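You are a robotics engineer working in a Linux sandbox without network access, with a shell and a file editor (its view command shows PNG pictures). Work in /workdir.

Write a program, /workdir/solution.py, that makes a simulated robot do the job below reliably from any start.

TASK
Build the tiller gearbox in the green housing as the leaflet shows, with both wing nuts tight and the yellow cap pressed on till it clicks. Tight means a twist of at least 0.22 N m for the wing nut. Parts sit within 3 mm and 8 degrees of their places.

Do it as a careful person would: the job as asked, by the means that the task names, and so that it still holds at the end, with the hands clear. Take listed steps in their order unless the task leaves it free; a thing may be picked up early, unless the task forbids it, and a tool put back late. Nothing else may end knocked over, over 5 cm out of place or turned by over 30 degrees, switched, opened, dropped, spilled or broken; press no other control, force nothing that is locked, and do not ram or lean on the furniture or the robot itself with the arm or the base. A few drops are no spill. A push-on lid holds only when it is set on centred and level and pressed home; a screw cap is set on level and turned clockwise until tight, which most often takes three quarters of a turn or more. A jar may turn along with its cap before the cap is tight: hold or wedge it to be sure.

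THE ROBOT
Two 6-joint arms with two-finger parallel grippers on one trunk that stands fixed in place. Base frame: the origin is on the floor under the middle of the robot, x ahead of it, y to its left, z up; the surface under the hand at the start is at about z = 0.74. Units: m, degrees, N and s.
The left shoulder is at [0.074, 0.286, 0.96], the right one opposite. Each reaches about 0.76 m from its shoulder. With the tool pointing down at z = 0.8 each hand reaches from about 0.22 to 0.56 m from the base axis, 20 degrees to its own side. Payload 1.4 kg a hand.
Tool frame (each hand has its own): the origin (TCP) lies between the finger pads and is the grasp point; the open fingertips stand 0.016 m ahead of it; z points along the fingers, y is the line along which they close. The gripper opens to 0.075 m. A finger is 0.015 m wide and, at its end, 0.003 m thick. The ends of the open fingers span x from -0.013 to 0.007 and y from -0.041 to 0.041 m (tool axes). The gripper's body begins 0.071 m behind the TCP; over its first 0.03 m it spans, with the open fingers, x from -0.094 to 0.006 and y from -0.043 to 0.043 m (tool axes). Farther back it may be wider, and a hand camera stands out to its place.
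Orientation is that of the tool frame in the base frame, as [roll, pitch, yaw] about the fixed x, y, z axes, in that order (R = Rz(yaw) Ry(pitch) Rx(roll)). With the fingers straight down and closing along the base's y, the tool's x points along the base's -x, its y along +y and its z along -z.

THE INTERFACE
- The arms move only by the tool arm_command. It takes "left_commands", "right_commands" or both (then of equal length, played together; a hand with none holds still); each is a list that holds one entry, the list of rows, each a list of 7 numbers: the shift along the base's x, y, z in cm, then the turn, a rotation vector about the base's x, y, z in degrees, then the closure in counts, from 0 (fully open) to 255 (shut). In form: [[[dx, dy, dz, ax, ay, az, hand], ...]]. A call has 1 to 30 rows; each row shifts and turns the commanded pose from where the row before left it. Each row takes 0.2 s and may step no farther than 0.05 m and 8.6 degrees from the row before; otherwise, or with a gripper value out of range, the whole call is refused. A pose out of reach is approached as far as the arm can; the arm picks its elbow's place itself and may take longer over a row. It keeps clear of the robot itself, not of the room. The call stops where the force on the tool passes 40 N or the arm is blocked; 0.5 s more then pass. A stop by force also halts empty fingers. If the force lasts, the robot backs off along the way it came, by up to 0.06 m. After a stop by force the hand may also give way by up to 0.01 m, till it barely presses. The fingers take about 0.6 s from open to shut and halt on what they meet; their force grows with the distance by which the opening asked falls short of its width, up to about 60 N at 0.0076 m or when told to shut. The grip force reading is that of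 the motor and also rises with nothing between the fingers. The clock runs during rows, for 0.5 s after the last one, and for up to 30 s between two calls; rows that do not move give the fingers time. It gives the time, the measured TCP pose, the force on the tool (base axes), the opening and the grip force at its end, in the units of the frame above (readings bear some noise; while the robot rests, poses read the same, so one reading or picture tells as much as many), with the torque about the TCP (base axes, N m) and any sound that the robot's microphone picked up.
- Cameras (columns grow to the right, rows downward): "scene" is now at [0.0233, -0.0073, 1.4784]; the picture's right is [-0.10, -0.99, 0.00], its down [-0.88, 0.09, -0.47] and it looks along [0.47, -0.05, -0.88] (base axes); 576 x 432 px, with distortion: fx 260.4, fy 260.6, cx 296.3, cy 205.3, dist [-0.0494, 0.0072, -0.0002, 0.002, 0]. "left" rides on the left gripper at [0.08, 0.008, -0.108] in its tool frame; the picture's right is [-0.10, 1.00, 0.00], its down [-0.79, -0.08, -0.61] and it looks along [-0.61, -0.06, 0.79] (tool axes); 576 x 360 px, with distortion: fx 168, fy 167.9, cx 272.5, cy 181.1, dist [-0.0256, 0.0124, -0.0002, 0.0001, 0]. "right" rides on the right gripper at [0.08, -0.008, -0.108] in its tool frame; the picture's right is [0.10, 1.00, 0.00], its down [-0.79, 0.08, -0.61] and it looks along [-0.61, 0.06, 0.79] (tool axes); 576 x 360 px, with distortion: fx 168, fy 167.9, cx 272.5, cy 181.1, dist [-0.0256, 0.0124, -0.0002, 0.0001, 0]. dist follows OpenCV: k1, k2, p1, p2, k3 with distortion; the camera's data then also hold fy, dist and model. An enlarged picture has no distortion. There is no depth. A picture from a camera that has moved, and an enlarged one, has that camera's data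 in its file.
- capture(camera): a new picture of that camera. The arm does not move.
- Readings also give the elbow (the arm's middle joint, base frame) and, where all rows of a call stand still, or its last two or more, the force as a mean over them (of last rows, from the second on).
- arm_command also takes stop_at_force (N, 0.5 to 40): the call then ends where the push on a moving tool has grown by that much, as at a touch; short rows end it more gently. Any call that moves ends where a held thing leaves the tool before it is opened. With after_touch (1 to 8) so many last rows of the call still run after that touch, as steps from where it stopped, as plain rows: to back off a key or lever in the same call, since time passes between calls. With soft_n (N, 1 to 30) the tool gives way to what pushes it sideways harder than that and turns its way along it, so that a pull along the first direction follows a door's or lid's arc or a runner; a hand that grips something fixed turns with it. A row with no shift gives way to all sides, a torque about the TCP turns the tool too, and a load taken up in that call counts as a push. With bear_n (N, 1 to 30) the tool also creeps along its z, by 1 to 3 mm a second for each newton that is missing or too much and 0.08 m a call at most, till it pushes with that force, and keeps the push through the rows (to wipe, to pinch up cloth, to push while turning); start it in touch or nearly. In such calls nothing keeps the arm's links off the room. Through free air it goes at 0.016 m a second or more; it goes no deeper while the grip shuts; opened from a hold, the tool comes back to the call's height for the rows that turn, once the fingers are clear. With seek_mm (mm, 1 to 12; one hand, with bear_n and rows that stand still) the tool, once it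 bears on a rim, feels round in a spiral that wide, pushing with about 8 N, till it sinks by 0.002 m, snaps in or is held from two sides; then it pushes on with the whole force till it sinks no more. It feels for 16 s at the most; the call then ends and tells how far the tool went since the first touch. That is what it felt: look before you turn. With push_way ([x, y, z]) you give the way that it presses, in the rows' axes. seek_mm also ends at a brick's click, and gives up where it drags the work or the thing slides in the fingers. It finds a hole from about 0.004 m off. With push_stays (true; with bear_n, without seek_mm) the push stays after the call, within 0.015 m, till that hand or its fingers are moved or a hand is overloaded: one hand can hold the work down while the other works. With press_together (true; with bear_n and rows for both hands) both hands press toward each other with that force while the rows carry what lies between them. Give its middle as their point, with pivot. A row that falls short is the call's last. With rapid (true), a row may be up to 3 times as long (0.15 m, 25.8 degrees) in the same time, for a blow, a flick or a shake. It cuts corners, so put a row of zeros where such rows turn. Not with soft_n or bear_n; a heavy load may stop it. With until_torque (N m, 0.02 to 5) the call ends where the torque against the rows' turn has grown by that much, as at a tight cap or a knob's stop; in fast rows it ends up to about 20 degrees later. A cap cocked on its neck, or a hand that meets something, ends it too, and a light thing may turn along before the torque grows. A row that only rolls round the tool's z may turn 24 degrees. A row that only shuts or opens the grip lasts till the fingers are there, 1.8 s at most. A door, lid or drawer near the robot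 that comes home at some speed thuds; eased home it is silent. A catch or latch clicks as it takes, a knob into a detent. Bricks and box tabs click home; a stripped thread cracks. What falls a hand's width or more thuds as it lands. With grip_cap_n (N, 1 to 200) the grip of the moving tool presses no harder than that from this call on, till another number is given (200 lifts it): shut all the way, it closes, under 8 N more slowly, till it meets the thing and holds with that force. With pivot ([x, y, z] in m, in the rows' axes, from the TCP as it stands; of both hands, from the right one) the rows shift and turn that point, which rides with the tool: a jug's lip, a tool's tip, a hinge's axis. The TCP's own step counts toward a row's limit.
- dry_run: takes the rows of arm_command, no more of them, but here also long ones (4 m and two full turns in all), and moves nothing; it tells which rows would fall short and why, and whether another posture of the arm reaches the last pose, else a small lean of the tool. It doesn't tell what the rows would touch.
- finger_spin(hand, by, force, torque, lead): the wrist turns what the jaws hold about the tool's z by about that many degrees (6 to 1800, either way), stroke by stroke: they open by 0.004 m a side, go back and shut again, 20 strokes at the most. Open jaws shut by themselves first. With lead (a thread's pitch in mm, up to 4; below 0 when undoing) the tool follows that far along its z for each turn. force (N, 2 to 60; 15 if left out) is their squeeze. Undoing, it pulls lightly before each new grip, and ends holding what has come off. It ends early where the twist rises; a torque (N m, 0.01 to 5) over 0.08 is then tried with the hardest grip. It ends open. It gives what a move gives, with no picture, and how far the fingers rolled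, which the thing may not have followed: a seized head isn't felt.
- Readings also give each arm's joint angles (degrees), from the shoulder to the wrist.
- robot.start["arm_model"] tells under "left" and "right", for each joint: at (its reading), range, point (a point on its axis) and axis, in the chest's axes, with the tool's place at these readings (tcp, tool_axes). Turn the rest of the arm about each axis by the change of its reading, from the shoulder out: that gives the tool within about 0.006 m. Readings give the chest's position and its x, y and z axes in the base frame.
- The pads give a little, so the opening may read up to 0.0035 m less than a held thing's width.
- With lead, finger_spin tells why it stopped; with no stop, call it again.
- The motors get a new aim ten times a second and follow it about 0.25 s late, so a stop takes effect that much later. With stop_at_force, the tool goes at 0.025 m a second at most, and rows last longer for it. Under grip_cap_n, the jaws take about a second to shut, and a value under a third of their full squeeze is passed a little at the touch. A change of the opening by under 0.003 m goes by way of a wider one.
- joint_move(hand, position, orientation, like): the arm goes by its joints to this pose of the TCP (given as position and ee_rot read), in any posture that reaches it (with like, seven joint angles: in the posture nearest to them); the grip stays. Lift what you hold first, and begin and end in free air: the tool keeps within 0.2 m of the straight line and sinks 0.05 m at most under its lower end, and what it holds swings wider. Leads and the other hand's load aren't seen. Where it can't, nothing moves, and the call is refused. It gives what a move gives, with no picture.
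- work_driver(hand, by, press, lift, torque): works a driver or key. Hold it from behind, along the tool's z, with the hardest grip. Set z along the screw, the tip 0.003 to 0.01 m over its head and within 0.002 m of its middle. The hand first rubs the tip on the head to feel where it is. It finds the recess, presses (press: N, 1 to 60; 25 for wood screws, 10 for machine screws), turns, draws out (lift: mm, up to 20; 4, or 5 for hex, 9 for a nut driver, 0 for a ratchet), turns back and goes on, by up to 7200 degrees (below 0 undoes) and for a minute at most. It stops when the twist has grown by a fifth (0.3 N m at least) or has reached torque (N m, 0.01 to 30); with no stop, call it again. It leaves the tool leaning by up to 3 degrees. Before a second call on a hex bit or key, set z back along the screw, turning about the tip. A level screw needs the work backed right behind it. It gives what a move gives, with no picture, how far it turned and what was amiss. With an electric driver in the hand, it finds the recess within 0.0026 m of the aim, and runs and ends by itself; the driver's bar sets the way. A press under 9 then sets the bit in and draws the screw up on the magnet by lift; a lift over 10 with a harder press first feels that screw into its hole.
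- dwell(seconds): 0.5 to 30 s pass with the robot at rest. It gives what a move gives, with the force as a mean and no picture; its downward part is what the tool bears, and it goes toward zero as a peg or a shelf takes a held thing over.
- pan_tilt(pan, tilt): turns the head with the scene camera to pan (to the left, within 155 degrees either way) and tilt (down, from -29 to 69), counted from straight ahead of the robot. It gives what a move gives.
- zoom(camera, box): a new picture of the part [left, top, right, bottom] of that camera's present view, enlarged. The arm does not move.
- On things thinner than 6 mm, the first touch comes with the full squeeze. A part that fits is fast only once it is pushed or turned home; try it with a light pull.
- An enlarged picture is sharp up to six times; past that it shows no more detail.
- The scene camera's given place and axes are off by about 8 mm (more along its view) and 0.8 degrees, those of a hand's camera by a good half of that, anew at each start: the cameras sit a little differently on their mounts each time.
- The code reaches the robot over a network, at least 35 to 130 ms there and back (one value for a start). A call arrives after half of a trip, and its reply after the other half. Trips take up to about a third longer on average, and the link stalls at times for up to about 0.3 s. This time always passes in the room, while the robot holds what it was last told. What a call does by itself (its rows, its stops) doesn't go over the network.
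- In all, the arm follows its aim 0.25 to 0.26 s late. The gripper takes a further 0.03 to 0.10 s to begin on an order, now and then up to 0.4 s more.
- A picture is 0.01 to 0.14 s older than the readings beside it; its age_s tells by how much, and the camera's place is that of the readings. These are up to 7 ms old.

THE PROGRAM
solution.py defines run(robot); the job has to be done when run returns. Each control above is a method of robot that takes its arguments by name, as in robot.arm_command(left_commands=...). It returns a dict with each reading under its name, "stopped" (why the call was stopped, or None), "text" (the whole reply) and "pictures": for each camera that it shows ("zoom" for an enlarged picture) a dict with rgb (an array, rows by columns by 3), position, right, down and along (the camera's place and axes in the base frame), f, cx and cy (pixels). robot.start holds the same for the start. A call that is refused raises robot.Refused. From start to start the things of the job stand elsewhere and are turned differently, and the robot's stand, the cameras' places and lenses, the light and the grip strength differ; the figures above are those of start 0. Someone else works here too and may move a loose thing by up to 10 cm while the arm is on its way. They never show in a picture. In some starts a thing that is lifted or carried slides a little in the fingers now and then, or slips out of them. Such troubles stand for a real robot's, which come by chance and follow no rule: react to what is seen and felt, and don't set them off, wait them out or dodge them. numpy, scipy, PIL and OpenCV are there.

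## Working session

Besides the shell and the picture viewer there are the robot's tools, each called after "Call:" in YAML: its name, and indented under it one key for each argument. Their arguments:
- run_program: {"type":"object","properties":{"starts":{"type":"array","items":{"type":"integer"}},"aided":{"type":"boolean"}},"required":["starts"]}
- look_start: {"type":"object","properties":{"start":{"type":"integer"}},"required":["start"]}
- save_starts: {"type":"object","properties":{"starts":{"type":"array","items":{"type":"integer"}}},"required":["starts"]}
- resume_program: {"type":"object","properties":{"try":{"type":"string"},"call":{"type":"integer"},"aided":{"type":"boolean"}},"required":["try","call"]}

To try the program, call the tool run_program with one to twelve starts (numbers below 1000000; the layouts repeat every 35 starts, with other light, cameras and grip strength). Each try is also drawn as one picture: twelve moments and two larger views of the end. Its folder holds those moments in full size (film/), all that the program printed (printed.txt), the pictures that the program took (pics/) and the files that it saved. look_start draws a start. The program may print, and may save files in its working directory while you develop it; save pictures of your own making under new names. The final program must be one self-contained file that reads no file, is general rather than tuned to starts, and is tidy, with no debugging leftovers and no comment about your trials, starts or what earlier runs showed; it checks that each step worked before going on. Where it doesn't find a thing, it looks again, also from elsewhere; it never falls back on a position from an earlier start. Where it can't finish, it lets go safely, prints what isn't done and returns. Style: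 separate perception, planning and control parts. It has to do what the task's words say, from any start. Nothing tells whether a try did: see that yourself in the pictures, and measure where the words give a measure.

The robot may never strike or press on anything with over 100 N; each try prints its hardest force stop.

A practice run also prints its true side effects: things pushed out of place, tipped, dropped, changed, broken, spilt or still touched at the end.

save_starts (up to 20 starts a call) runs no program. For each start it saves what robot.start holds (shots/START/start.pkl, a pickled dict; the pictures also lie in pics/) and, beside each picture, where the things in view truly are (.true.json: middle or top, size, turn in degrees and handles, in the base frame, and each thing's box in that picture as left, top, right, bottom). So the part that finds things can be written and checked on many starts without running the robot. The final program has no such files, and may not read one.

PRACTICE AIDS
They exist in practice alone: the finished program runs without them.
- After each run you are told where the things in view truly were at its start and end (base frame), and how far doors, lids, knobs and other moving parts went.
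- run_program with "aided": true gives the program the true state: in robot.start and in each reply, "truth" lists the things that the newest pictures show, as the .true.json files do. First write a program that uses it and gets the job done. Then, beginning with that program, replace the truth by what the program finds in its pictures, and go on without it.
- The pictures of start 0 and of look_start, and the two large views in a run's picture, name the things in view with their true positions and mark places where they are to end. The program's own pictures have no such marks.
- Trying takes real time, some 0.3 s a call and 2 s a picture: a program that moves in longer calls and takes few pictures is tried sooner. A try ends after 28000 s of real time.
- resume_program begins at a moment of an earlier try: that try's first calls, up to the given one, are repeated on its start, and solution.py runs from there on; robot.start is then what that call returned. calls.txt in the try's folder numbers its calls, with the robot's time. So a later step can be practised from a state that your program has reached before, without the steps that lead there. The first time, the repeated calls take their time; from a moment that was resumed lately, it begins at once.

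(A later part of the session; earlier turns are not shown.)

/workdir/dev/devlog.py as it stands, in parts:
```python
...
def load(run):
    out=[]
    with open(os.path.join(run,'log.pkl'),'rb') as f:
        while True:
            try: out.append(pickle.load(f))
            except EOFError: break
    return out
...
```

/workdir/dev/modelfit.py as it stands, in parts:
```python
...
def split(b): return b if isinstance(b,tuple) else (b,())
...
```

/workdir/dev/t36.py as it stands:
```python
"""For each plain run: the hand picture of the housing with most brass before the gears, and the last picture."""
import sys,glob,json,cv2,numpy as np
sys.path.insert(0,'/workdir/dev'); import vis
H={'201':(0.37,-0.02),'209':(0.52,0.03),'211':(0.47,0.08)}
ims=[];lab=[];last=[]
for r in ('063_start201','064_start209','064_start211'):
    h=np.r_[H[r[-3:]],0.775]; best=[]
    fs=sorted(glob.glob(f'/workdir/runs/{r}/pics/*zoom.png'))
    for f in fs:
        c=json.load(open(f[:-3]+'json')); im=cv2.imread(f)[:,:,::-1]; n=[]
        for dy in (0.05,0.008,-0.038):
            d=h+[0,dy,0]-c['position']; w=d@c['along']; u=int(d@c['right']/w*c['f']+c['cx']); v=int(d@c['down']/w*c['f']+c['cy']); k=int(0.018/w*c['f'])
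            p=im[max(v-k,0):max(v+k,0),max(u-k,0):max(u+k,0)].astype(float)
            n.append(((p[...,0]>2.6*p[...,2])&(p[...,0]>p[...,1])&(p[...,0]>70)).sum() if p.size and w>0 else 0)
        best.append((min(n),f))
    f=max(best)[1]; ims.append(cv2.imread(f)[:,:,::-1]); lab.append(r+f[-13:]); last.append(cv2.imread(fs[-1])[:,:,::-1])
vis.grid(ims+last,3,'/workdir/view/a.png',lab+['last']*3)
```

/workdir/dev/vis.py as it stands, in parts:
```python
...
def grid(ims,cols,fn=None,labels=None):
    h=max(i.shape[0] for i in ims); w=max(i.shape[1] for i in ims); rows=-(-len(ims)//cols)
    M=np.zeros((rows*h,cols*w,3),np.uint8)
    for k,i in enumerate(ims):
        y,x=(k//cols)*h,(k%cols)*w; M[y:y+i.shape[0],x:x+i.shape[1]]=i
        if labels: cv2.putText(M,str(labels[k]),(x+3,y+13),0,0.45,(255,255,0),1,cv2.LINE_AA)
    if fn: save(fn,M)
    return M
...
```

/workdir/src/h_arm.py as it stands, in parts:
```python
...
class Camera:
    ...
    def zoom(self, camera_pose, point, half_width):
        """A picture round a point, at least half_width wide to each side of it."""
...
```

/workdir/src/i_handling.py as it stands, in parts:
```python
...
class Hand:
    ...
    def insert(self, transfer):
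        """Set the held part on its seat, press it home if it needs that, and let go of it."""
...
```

Call:
run_program:
  starts: [204,207,214,223]

```text
start 204: the program ran to its end; ended at 932 s after 496 calls; force stops 0; side effects: none; picture: runs/065_start204/film.png
truly, at the start (base frame, m): flanged bush middle [0.296, -0.131, 0.76], turned 151.0 degrees; flanged bush middle [0.198, -0.062, 0.751], turned -25.0 degrees; flanged bush middle [0.219, -0.407, 0.751], turned -119.0 degrees; input pinion middle [0.5, 0.094, 0.78], turned 154.0 degrees; double gear middle [0.206, -0.271, 0.772], turned 17.0 degrees; output gear middle [0.419, -0.09, 0.792], turned -104.0 degrees; dowel pin middle [0.377, -0.247, 0.761], turned 14.0 degrees; dowel pin middle [0.339, -0.209, 0.761], turned 94.0 degrees; red housing gasket middle [0.25, 0.33, 0.758], turned -90.0 degrees; gear cover middle [0.447, 0.272, 0.761], turned -174.0 degrees; wing nut middle [0.554, 0.113, 0.749], turned -8.0 degrees; wing nut middle [0.187, 0.186, 0.749], turned 1.0 degrees; yellow blanking cap middle [0.54, -0.36, 0.745], turned -107.0 degrees; gearbox leaflet middle [0.717, -0.011, 0.873], turned -90.0 degrees
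truly, at the end (base frame, m): flanged bush middle [0.37, 0.079, 0.765], turned -99.0 degrees; flanged bush middle [0.37, -0.007, 0.765], turned 38.0 degrees; input pinion middle [0.37, 0.079, 0.797], turned 0.0 degrees; double gear middle [0.37, 0.038, 0.789], turned 6.0 degrees; output gear middle [0.369, -0.008, 0.801], turned -154.0 degrees; dowel pin middle [0.315, 0.03, 0.786], turned 68.0 degrees; dowel pin middle [0.425, 0.03, 0.786], turned -124.0 degrees; red housing gasket middle [0.37, 0.03, 0.785], turned -90.0 degrees; gear cover middle [0.37, 0.03, 0.807], turned -90.0 degrees; wing nut middle [0.37, 0.126, 0.818], turned 50.0 degrees; wing nut middle [0.37, -0.066, 0.818], turned 38.0 degrees; yellow blanking cap middle [0.37, 0.038, 0.825], turned -46.0 degrees
The gearbox is built.

start 207: the program ran to its end; ended at 1074 s after 598 calls; force stops 0; side effects: none; picture: runs/065_start207/film.png
truly, at the start (base frame, m): flanged bush middle [0.36, -0.208, 0.76], turned 152.0 degrees; flanged bush middle [0.529, -0.385, 0.751], turned -179.0 degrees; flanged bush middle [0.719, -0.257, 0.751], turned -107.0 degrees; input pinion middle [0.6, 0.056, 0.752], turned 0.0 degrees; double gear middle [0.452, -0.171, 0.781], turned -21.0 degrees; output gear middle [0.326, -0.326, 0.793], turned -21.0 degrees; dowel pin middle [0.591, -0.012, 0.752], turned 134.0 degrees; dowel pin middle [0.462, -0.261, 0.761], turned 154.0 degrees; red housing gasket middle [0.35, 0.38, 0.758], turned -90.0 degrees; gear cover middle [0.526, 0.433, 0.761], turned -92.0 degrees; wing nut middle [0.592, 0.225, 0.749], turned -136.0 degrees; wing nut middle [0.307, 0.215, 0.749], turned -130.0 degrees; yellow blanking cap middle [0.32,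 -0.019, 0.745], turned 5.0 degrees
truly, at the end (base frame, m): flanged bush middle [0.47, 0.131, 0.765], turned 135.0 degrees; flanged bush middle [0.469, 0.088, 0.765], turned -170.0 degrees; input pinion middle [0.47, 0.131, 0.797], turned 91.0 degrees; double gear middle [0.47, 0.088, 0.789], turned -77.0 degrees; output gear middle [0.47, 0.042, 0.801], turned -162.0 degrees; dowel pin middle [0.415, 0.08, 0.786], turned 95.0 degrees; dowel pin middle [0.525, 0.08, 0.786], turned 168.0 degrees; red housing gasket middle [0.47, 0.08, 0.785], turned 90.0 degrees; gear cover middle [0.47, 0.08, 0.807], turned -90.0 degrees; wing nut middle [0.47, -0.016, 0.818], turned -123.0 degrees; wing nut middle [0.47, 0.176, 0.818], turned 22.0 degrees; yellow blanking cap middle [0.47, 0.088, 0.825], turned 94.0 degrees
At the output gear: the arm was stopped: stopped in row 19 (right hand): the held thing left the tool; the commanded pose is now the measured one.
The gearbox is built.

start 214: the program ran to its end; ended at 2489 s after 1012 calls; force stops 0; side effects: none; picture: runs/065_start214/film.png
truly, at the start (base frame, m): flanged bush middle [0.379, -0.407, 0.76], turned -18.0 degrees; flanged bush middle [0.186, -0.138, 0.751], turned 47.0 degrees; flanged bush middle [0.551, -0.493, 0.751], turned -46.0 degrees; input pinion middle [0.507, -0.076, 0.78], turned -159.0 degrees; double gear middle [0.344, -0.51, 0.772], turned 99.0 degrees; output gear middle [0.499, -0.294, 0.784], turned 91.0 degrees; dowel pin middle [0.317, -0.218, 0.745], turned -176.0 degrees; red housing gasket middle [0.25, 0.23, 0.758], turned -90.0 degrees; gear cover middle [0.446, 0.15, 0.761], turned 167.0 degrees; wing nut middle [0.245, -0.024, 0.749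], turned 158.0 degrees; wing nut middle [0.267, -0.148, 0.749], turned 74.0 degrees; yellow blanking cap middle [0.259, -0.226, 0.753], turned -97.0 degrees
truly, at the end (base frame, m): flanged bush middle [0.369, -0.02, 0.765], turned -56.0 degrees; flanged bush middle [0.369, -0.108, 0.765], turned 135.0 degrees; flanged bush middle [0.37, -0.063, 0.765], turned 134.0 degrees; input pinion middle [0.369, -0.02, 0.797], turned 38.0 degrees; double gear middle [0.37, -0.063, 0.789], turned 31.0 degrees; output gear middle [0.369, -0.108, 0.801], turned 23.0 degrees; dowel pin middle [0.4, -0.072, 0.791], turned 71.0 degrees; dowel pin middle [0.425, -0.07, 0.786], turned 79.0 degrees; red housing gasket middle [0.249, 0.226, 0.758], turned -90.0 degrees; gear cover middle [0.43, 0.378, 0.761], turned 31.0 degrees; wing nut middle [0.245, -0.024, 0.749], turned 158.0 degrees; wing nut middle [0.267, -0.148, 0.749], turned 74.0 degrees; yellow blanking cap middle [0.259, -0.226, 0.753], turned -97.0 degrees
At the far dowel: a pose is out of reach.
At the far dowel: the fingers missed the dowel.
At the far dowel: the far dowel is not on its seat.
At the far dowel: the fingers missed the dowel.
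At the far dowel: the fingers missed the dowel.
At the far dowel: the fingers missed the dowel.
At the far dowel: the dowel is not where it was seen.
At the near dowel: the dowel is not where it was seen.
At the near dowel: the dowel is not where it was seen.
At the near dowel: the fingers missed the dowel.
At the near dowel: the fingers missed the dowel.
At the near dowel: the dowel is not where it was seen.
At the near dowel: the dowel is not where it was seen.
At the near dowel: the arm was stopped: stopped in row 12 (left hand): the arm was blocked (forearm on something outside); the commanded pose is now the measured one.
At the near dowel: the fingers missed the dowel.
Not done: near dowel, gasket, cover, left wing nut, right wing nut, cap

start 223: the program ran to its end; ended at 1026 s after 553 calls; force stops 0; side effects: none; picture: runs/065_start223/film.png
truly, at the start (base frame, m): flanged bush middle [0.534, -0.188, 0.76], turned -97.0 degrees; flanged bush middle [0.336, -0.116, 0.751], turned -58.0 degrees; flanged bush middle [0.712, -0.297, 0.751], turned -76.0 degrees; input pinion middle [0.369, 0.067, 0.78], turned 37.0 degrees; double gear middle [0.649, 0.079, 0.772], turned 167.0 degrees; output gear middle [0.517, -0.277, 0.793], turned -151.0 degrees; dowel pin middle [0.311, -0.336, 0.752], turned -169.0 degrees; red housing gasket middle [0.4, 0.38, 0.758], turned -90.0 degrees; gear cover middle [0.627, 0.317, 0.761], turned 97.0 degrees; wing nut middle [0.318, 0.03, 0.749], turned -104.0 degrees; wing nut middle [0.334, -0.032, 0.749], turned -43.0 degrees; yellow blanking cap middle [0.433, 0.156, 0.745], turned 120.0 degrees
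truly, at the end (base frame, m): flanged bush middle [0.52, 0.088, 0.765], turned 5.0 degrees; flanged bush middle [0.52, 0.13, 0.765], turned -12.0 degrees; flanged bush middle [0.52, 0.042, 0.765], turned -60.0 degrees; input pinion middle [0.52, 0.13, 0.797], turned 119.0 degrees; double gear middle [0.521, 0.088, 0.789], turned -150.0 degrees; output gear middle [0.521, 0.042, 0.801], turned 161.0 degrees; dowel pin middle [0.575, 0.08, 0.786], turned 43.0 degrees; red housing gasket middle [0.52, 0.08, 0.785], turned 90.0 degrees; gear cover middle [0.52, 0.08, 0.807], turned -90.0 degrees; wing nut middle [0.52, 0.176, 0.818], turned 73.0 degrees; wing nut middle [0.52, -0.016, 0.818], turned -93.0 degrees; yellow blanking cap middle [0.52, 0.089, 0.825], turned 106.0 degrees
The gearbox is built.
```

```bash
cd /workdir
sed -i "s/^H=.*/H={'204':(0.37,0.03),'207':(0.47,0.08),'223':(0.52,0.08)}/; s/for r in (.*/for r in ('065_start204','065_start207','065_start223'):/" dev/t36.py; rm -f view/*; python3 dev/t36.py; python3 - <<'EOF'
import sys,glob,json,cv2,os
sys.path.insert(0,'/workdir/dev'); import vis
fs=sorted(glob.glob('/workdir/runs/065_start214/pics/*zoom.png'),key=lambda f:int(os.path.basename(f).split('_')[0]))
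fs=[f for f in fs if json.load(open(f[:-3]+'json'))['position'][2]<1.3]
n=[int(os.path.basename(f).split('_')[0]) for f in fs]; print(n)
sel=[f for f,k in zip(fs,n) if k>215][:56]
vis.grid([cv2.resize(cv2.imread(f)[:,:,::-1],(272,170),interpolation=cv2.INTER_AREA) for f in sel],7,'/workdir/view/b.png',[os.path.basename(f)[:4] for f in sel])
EOF
```

```text
[3, 7, 35, 37, 40, 42, 45, 50, 52, 54, 56, 57, 63, 64, 67, 73, 77, 78, 82, 83, 89, 90, 93, 98, 100, 101, 104, 105, 111, 112, 114, 116, 122, 126, 127, 132, 133, 140, 142, 149, 152, 153, 158, 159, 166, 169, 171, 177, 180, 181, 186, 187, 194, 198, 200, 202, 205, 209, 230, 256, 260, 264, 269, 273, 275, 276, 281, 282, 287, 288, 291, 292, 296, 297, 318, 345, 349, 351, 355, 358, 360, 364, 367, 369, 371, 373, 377, 381, 383, 386, 388, 391, 393, 397, 399, 424, 426, 430, 432, 435, 438, 440, 443, 446, 448, 473, 476, 480, 486, 489, 491, 494, 497, 499, 503, 507, 529, 531, 535, 537, 541, 545, 554, 560, 563, 564, 569, 570, 580, 581, 592, 593, 614, 615, 625, 626, 629, 634, 646, 668, 671, 675, 678, 680, 683, 685, 688, 690, 692, 696, 716, 719, 723, 726, 728, 731, 735, 738, 741, 743, 767, 772, 775, 777, 779, 782, 785, 788, 790, 792, 794, 797, 802, 804, 806, 808, 811, 813, 816, 818, 845, 849, 851, 853, 856, 859, 861, 863, 867, 869, 875, 878, 880, 883, 885, 887, 894, 901, 922, 926, 928, 933, 937, 940, 943, 945, 948, 953, 955, 959, 961, 964, 967, 969, 971, 973, 976, 998, 1001, 1003, 1007, 1009, 1011, 1014, 1016, 1018, 1021, 1024, 1026, 1028, 1030, 1033, 1035, 1039, 1041, 1043, 1047, 1070]
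```

View /workdir/view/a.png

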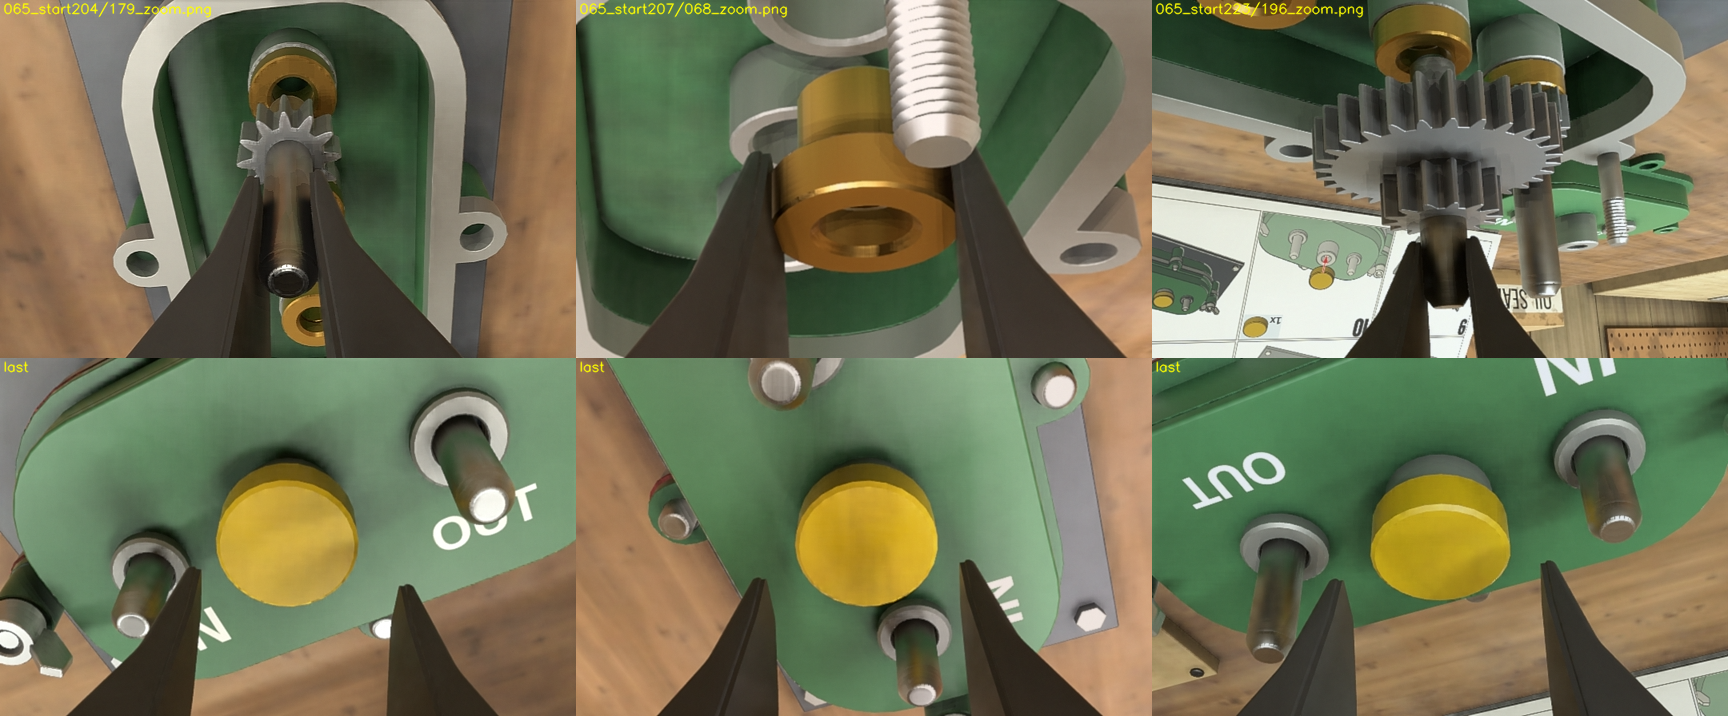

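View /workdir/view/b.png

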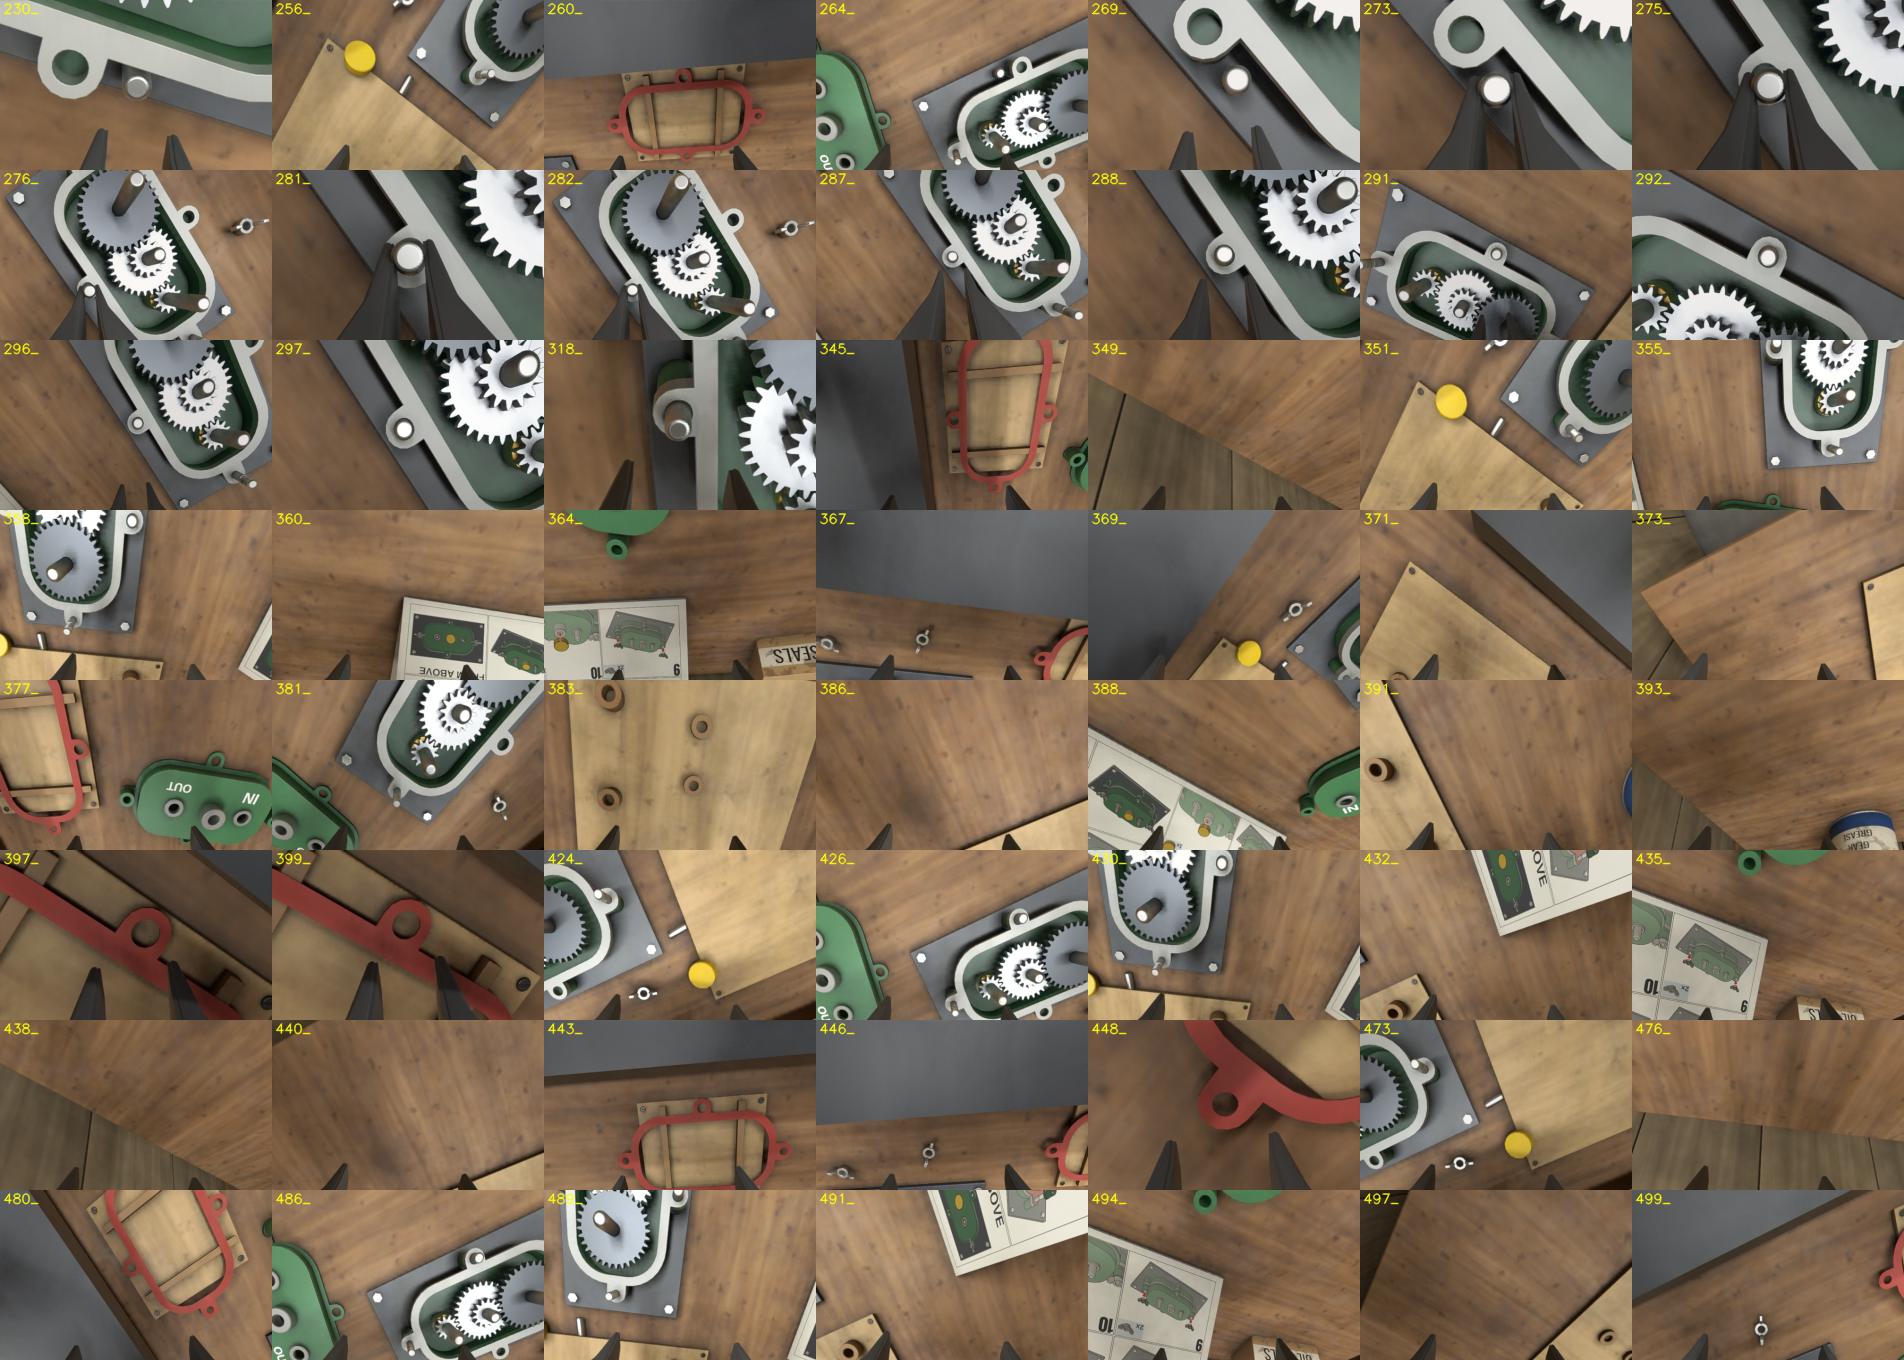

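```bash
cd /workdir; cmp solution.py keep/solution_063.py && echo same; wc -l solution.py; ls runs | tail -20; ls runs/065_start207 runs/065_start223; ls runs/065_start207/pics | grep png | wc -l; ls runs/065_start223/pics | grep png | wc -l; cat runs/065_start207/printed.txt; echo ----; cat runs/065_start223/printed.txt
```

```text
same
2592 solution.py
060_start90
060_start91
061_start91
062_start91
063_start200
063_start201
063_start202
063_start203
064_start204
064_start205
064_start206
064_start207
064_start208
064_start209
064_start210
064_start211
065_start204
065_start207
065_start214
065_start223
runs/065_start207:
calls.txt
film
film.png
pics
printed.txt
solution.py

runs/065_start223:
calls.txt
film
film.png
pics
printed.txt
solution.py
216
185
At the output gear: the arm was stopped: stopped in row 19 (right hand): the held thing left the tool; the commanded pose is now the measured one.
The gearbox is built.
----
The gearbox is built.
```

```bash
cd /workdir; cat tools/mont.py; head -5 runs/065_start207/calls.txt; wc -l runs/065_start207/calls.txt runs/065_start223/calls.txt; ls runs/065_start207/pics | grep png | tr '\n' ' ' | head -c 6000
```

```text
import sys
from PIL import Image, ImageDraw
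def mont(files,out,cols=3,scale=1.0,labels=None):
    ims=[Image.open(f).convert('RGB') if isinstance(f,str) else f for f in files]
    ims=[i.resize((int(i.width*scale),int(i.height*scale)),Image.LANCZOS) for i in ims]
    w=max(i.width for i in ims);h=max(i.height for i in ims)
    rows=(len(ims)+cols-1)//cols
    M=Image.new('RGB',(w*cols,h*rows))
    d=ImageDraw.Draw(M)
    for k,i in enumerate(ims):
        M.paste(i,((k%cols)*w,(k//cols)*h))
        lab=labels[k] if labels else (files[k][-28:] if isinstance(files[k],str) else str(k))
        d.text(((k%cols)*w+3,(k//cols)*h+3),lab,fill=(255,255,0))
    M.save(out)
if __name__=='__main__':
    mont(sys.argv[4:],sys.argv[1],int(sys.argv[2]),float(sys.argv[3]))
1 2.8 s arm_command
2 3.9 s dwell
3 3.9 s zoom
4 6.6 s arm_command
5 7.7 s dwell
  598 runs/065_start207/calls.txt
  553 runs/065_start223/calls.txt
 1151 total
000_left.png 000_right.png 000_scene.png 003_zoom.png 007_zoom.png 009_scene.png 010_zoom.png 011_zoom.png 012_zoom.png 013_zoom.png 014_zoom.png 015_zoom.png 016_zoom.png 017_zoom.png 018_zoom.png 019_zoom.png 020_zoom.png 022_zoom.png 023_zoom.png 024_zoom.png 025_zoom.png 026_zoom.png 027_zoom.png 028_zoom.png 029_zoom.png 030_zoom.png 031_zoom.png 032_zoom.png 035_zoom.png 037_zoom.png 040_zoom.png 042_zoom.png 046_zoom.png 049_zoom.png 051_zoom.png 057_zoom.png 059_zoom.png 065_zoom.png 068_zoom.png 069_zoom.png 075_zoom.png 076_zoom.png 085_zoom.png 086_zoom.png 090_zoom.png 095_zoom.png 097_zoom.png 098_zoom.png 104_zoom.png 105_zoom.png 112_zoom.png 113_zoom.png 115_zoom.png 123_zoom.png 126_zoom.png 127_zoom.png 132_zoom.png 133_zoom.png 142_zoom.png 143_zoom.png 147_zoom.png 149_zoom.png 154_zoom.png 165_zoom.png 169_zoom.png 171_zoom.png 172_zoom.png 178_zoom.png 179_zoom.png 187_zoom.png 192_zoom.png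 194_zoom.png 199_zoom.png 201_zoom.png 202_zoom.png 208_zoom.png 209_zoom.png 214_zoom.png 217_zoom.png 219_zoom.png 224_zoom.png 228_zoom.png 229_zoom.png 230_zoom.png 232_zoom.png 233_zoom.png 234_zoom.png 235_zoom.png 236_zoom.png 237_zoom.png 238_zoom.png 239_zoom.png 240_zoom.png 241_zoom.png 242_zoom.png 243_zoom.png 244_zoom.png 245_zoom.png 249_zoom.png 251_zoom.png 253_zoom.png 261_zoom.png 272_zoom.png 274_zoom.png 279_zoom.png 281_zoom.png 282_zoom.png 288_zoom.png 289_zoom.png 295_zoom.png 300_zoom.png 302_zoom.png 307_zoom.png 309_zoom.png 310_zoom.png 313_zoom.png 314_zoom.png 319_zoom.png 320_zoom.png 322_zoom.png 327_zoom.png 329_zoom.png 330_zoom.png 333_zoom.png 334_zoom.png 340_zoom.png 341_zoom.png 344_zoom.png 346_zoom.png 352_zoom.png 356_zoom.png 357_zoom.png 358_zoom.png 362_zoom.png 363_zoom.png 364_zoom.png 377_zoom.png 379_zoom.png 381_zoom.png 387_zoom.png 389_zoom.png 390_zoom.png 391_zoom.png 397_zoom.png 398_zoom.png 399_zoom.png 408_zoom.png 410_zoom.png 415_zoom.png 419_zoom.png 420_zoom.png 424_zoom.png 425_zoom.png 432_zoom.png 435_zoom.png 439_zoom.png 442_zoom.png 445_zoom.png 449_zoom.png 452_zoom.png 455_zoom.png 459_zoom.png 462_zoom.png 465_zoom.png 468_zoom.png 471_zoom.png 473_zoom.png 476_zoom.png 479_zoom.png 485_zoom.png 487_zoom.png 488_zoom.png 493_zoom.png 494_zoom.png 501_zoom.png 502_zoom.png 510_zoom.png 511_zoom.png 520_zoom.png 521_zoom.png 528_zoom.png 530_zoom.png 534_zoom.png 539_zoom.png 543_zoom.png 547_zoom.png 551_zoom.png 554_zoom.png 557_zoom.png 560_zoom.png 563_zoom.png 567_zoom.png 571_zoom.png 575_zoom.png 579_zoom.png 583_zoom.png 587_zoom.png 590_zoom.png 593_zoom.png 596_zoom.png 600_zoom.png 603_zoom.png 606_zoom.png 609_zoom.png 612_zoom.png 615_zoom.png 618_zoom.png 620_zoom.png 622_zoom.png 626_zoom.png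 628_zoom.png 629_zoom.png 634_zoom.png 635_zoom.png 646_zoom.png 647_zoom.png 
```

```bash
cd /workdir; rm -f view/*; P=runs/065_start207/pics; python3 tools/mont.py view/a.png 5 0.5 $P/095_zoom.png $P/097_zoom.png $P/112_zoom.png $P/123_zoom.png $P/126_zoom.png $P/142_zoom.png $P/147_zoom.png $P/165_zoom.png $P/169_zoom.png $P/171_zoom.png $P/187_zoom.png $P/192_zoom.png $P/199_zoom.png $P/201_zoom.png $P/214_zoom.png $P/272_zoom.png $P/279_zoom.png $P/281_zoom.png $P/295_zoom.png $P/300_zoom.png; ls runs/065_start223/pics | grep png | tr '\n' ' '
```

```text
000_left.png 000_right.png 000_scene.png 003_zoom.png 007_zoom.png 009_scene.png 010_zoom.png 011_zoom.png 012_zoom.png 013_zoom.png 014_zoom.png 015_zoom.png 016_zoom.png 017_zoom.png 018_zoom.png 019_zoom.png 020_zoom.png 021_zoom.png 022_zoom.png 023_zoom.png 024_zoom.png 025_zoom.png 026_zoom.png 027_zoom.png 029_zoom.png 030_zoom.png 031_zoom.png 032_zoom.png 035_zoom.png 037_zoom.png 040_zoom.png 043_zoom.png 049_zoom.png 051_zoom.png 052_zoom.png 059_zoom.png 060_zoom.png 067_zoom.png 068_zoom.png 081_zoom.png 082_zoom.png 088_zoom.png 090_zoom.png 093_zoom.png 096_zoom.png 102_zoom.png 104_zoom.png 105_zoom.png 110_zoom.png 111_zoom.png 117_zoom.png 118_zoom.png 121_zoom.png 123_zoom.png 131_zoom.png 133_zoom.png 134_zoom.png 140_zoom.png 141_zoom.png 147_zoom.png 148_zoom.png 152_zoom.png 154_zoom.png 159_zoom.png 162_zoom.png 163_zoom.png 167_zoom.png 168_zoom.png 175_zoom.png 177_zoom.png 187_zoom.png 190_zoom.png 191_zoom.png 196_zoom.png 197_zoom.png 204_zoom.png 208_zoom.png 214_zoom.png 216_zoom.png 217_zoom.png 223_zoom.png 224_zoom.png 231_zoom.png 233_zoom.png 238_zoom.png 250_zoom.png 255_zoom.png 257_zoom.png 258_zoom.png 263_zoom.png 264_zoom.png 269_zoom.png 270_zoom.png 274_zoom.png 280_zoom.png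 282_zoom.png 283_zoom.png 289_zoom.png 290_zoom.png 298_zoom.png 299_zoom.png 307_zoom.png 308_zoom.png 312_zoom.png 316_zoom.png 318_zoom.png 319_zoom.png 320_zoom.png 323_zoom.png 324_zoom.png 325_zoom.png 341_zoom.png 343_zoom.png 350_zoom.png 359_zoom.png 366_zoom.png 368_zoom.png 369_zoom.png 370_zoom.png 376_zoom.png 377_zoom.png 378_zoom.png 387_zoom.png 391_zoom.png 397_zoom.png 400_zoom.png 401_zoom.png 404_zoom.png 405_zoom.png 412_zoom.png 415_zoom.png 418_zoom.png 421_zoom.png 424_zoom.png 427_zoom.png 431_zoom.png 434_zoom.png 438_zoom.png 442_zoom.png 448_zoom.png 452_zoom.png 455_zoom.png 458_zoom.png 463_zoom.png 466_zoom.png 471_zoom.png 478_zoom.png 480_zoom.png 481_zoom.png 485_zoom.png 486_zoom.png 494_zoom.png 498_zoom.png 502_zoom.png 505_zoom.png 510_zoom.png 513_zoom.png 516_zoom.png 520_zoom.png 523_zoom.png 526_zoom.png 529_zoom.png 532_zoom.png 535_zoom.png 538_zoom.png 541_zoom.png 547_zoom.png 551_zoom.png 555_zoom.png 558_zoom.png 561_zoom.png 564_zoom.png 567_zoom.png 570_zoom.png 574_zoom.png 577_zoom.png 580_zoom.png 583_zoom.png 588_zoom.png 590_zoom.png 591_zoom.png 595_zoom.png 596_zoom.png 605_zoom.png 606_zoom.png 
```

View /workdir/view/a.png

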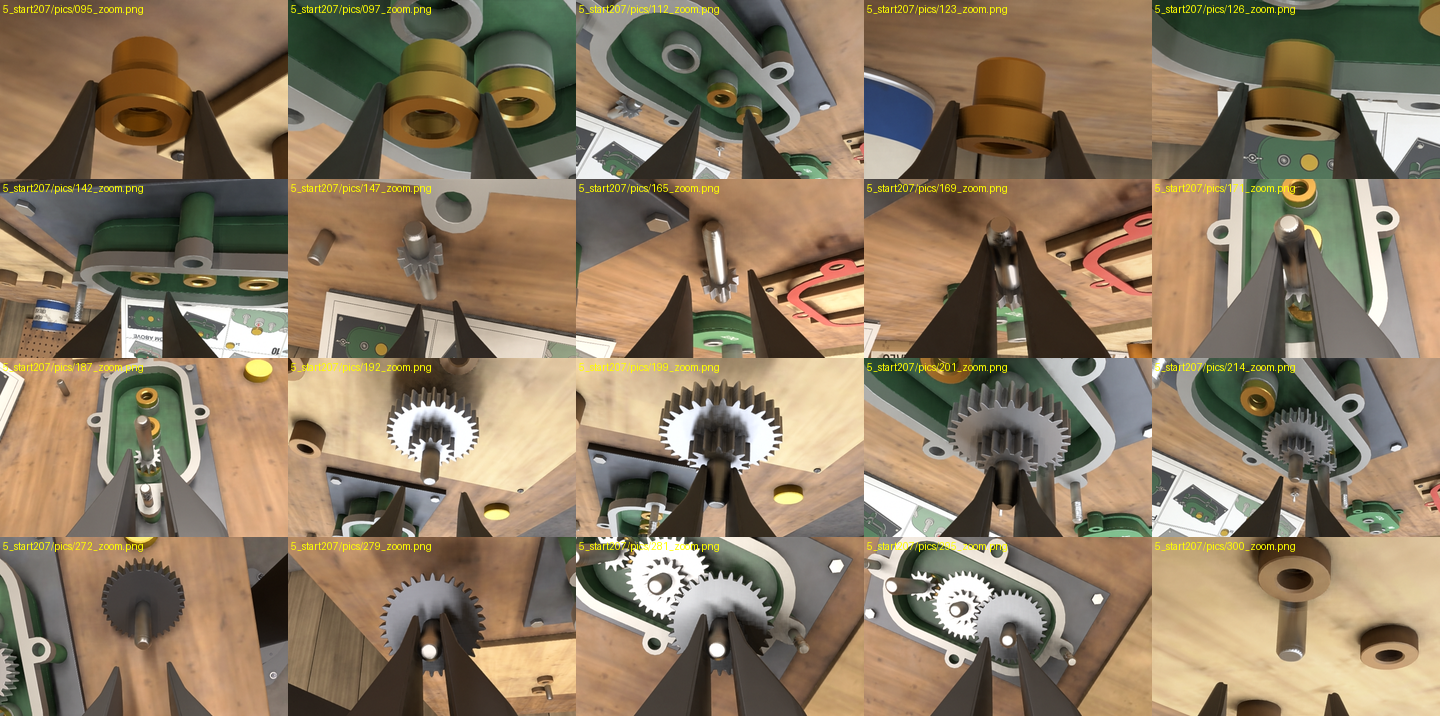

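```bash
cd /workdir; rm -f view/*; P=runs/065_start223/pics; python3 tools/mont.py view/a.png 4 0.65 $P/269_zoom.png $P/270_zoom.png $P/289_zoom.png $P/298_zoom.png $P/307_zoom.png $P/308_zoom.png $P/312_zoom.png $P/316_zoom.png $P/376_zoom.png $P/387_zoom.png $P/391_zoom.png $P/397_zoom.png $P/400_zoom.png $P/404_zoom.png $P/605_zoom.png $P/606_zoom.png
```

```text
(no output)
```

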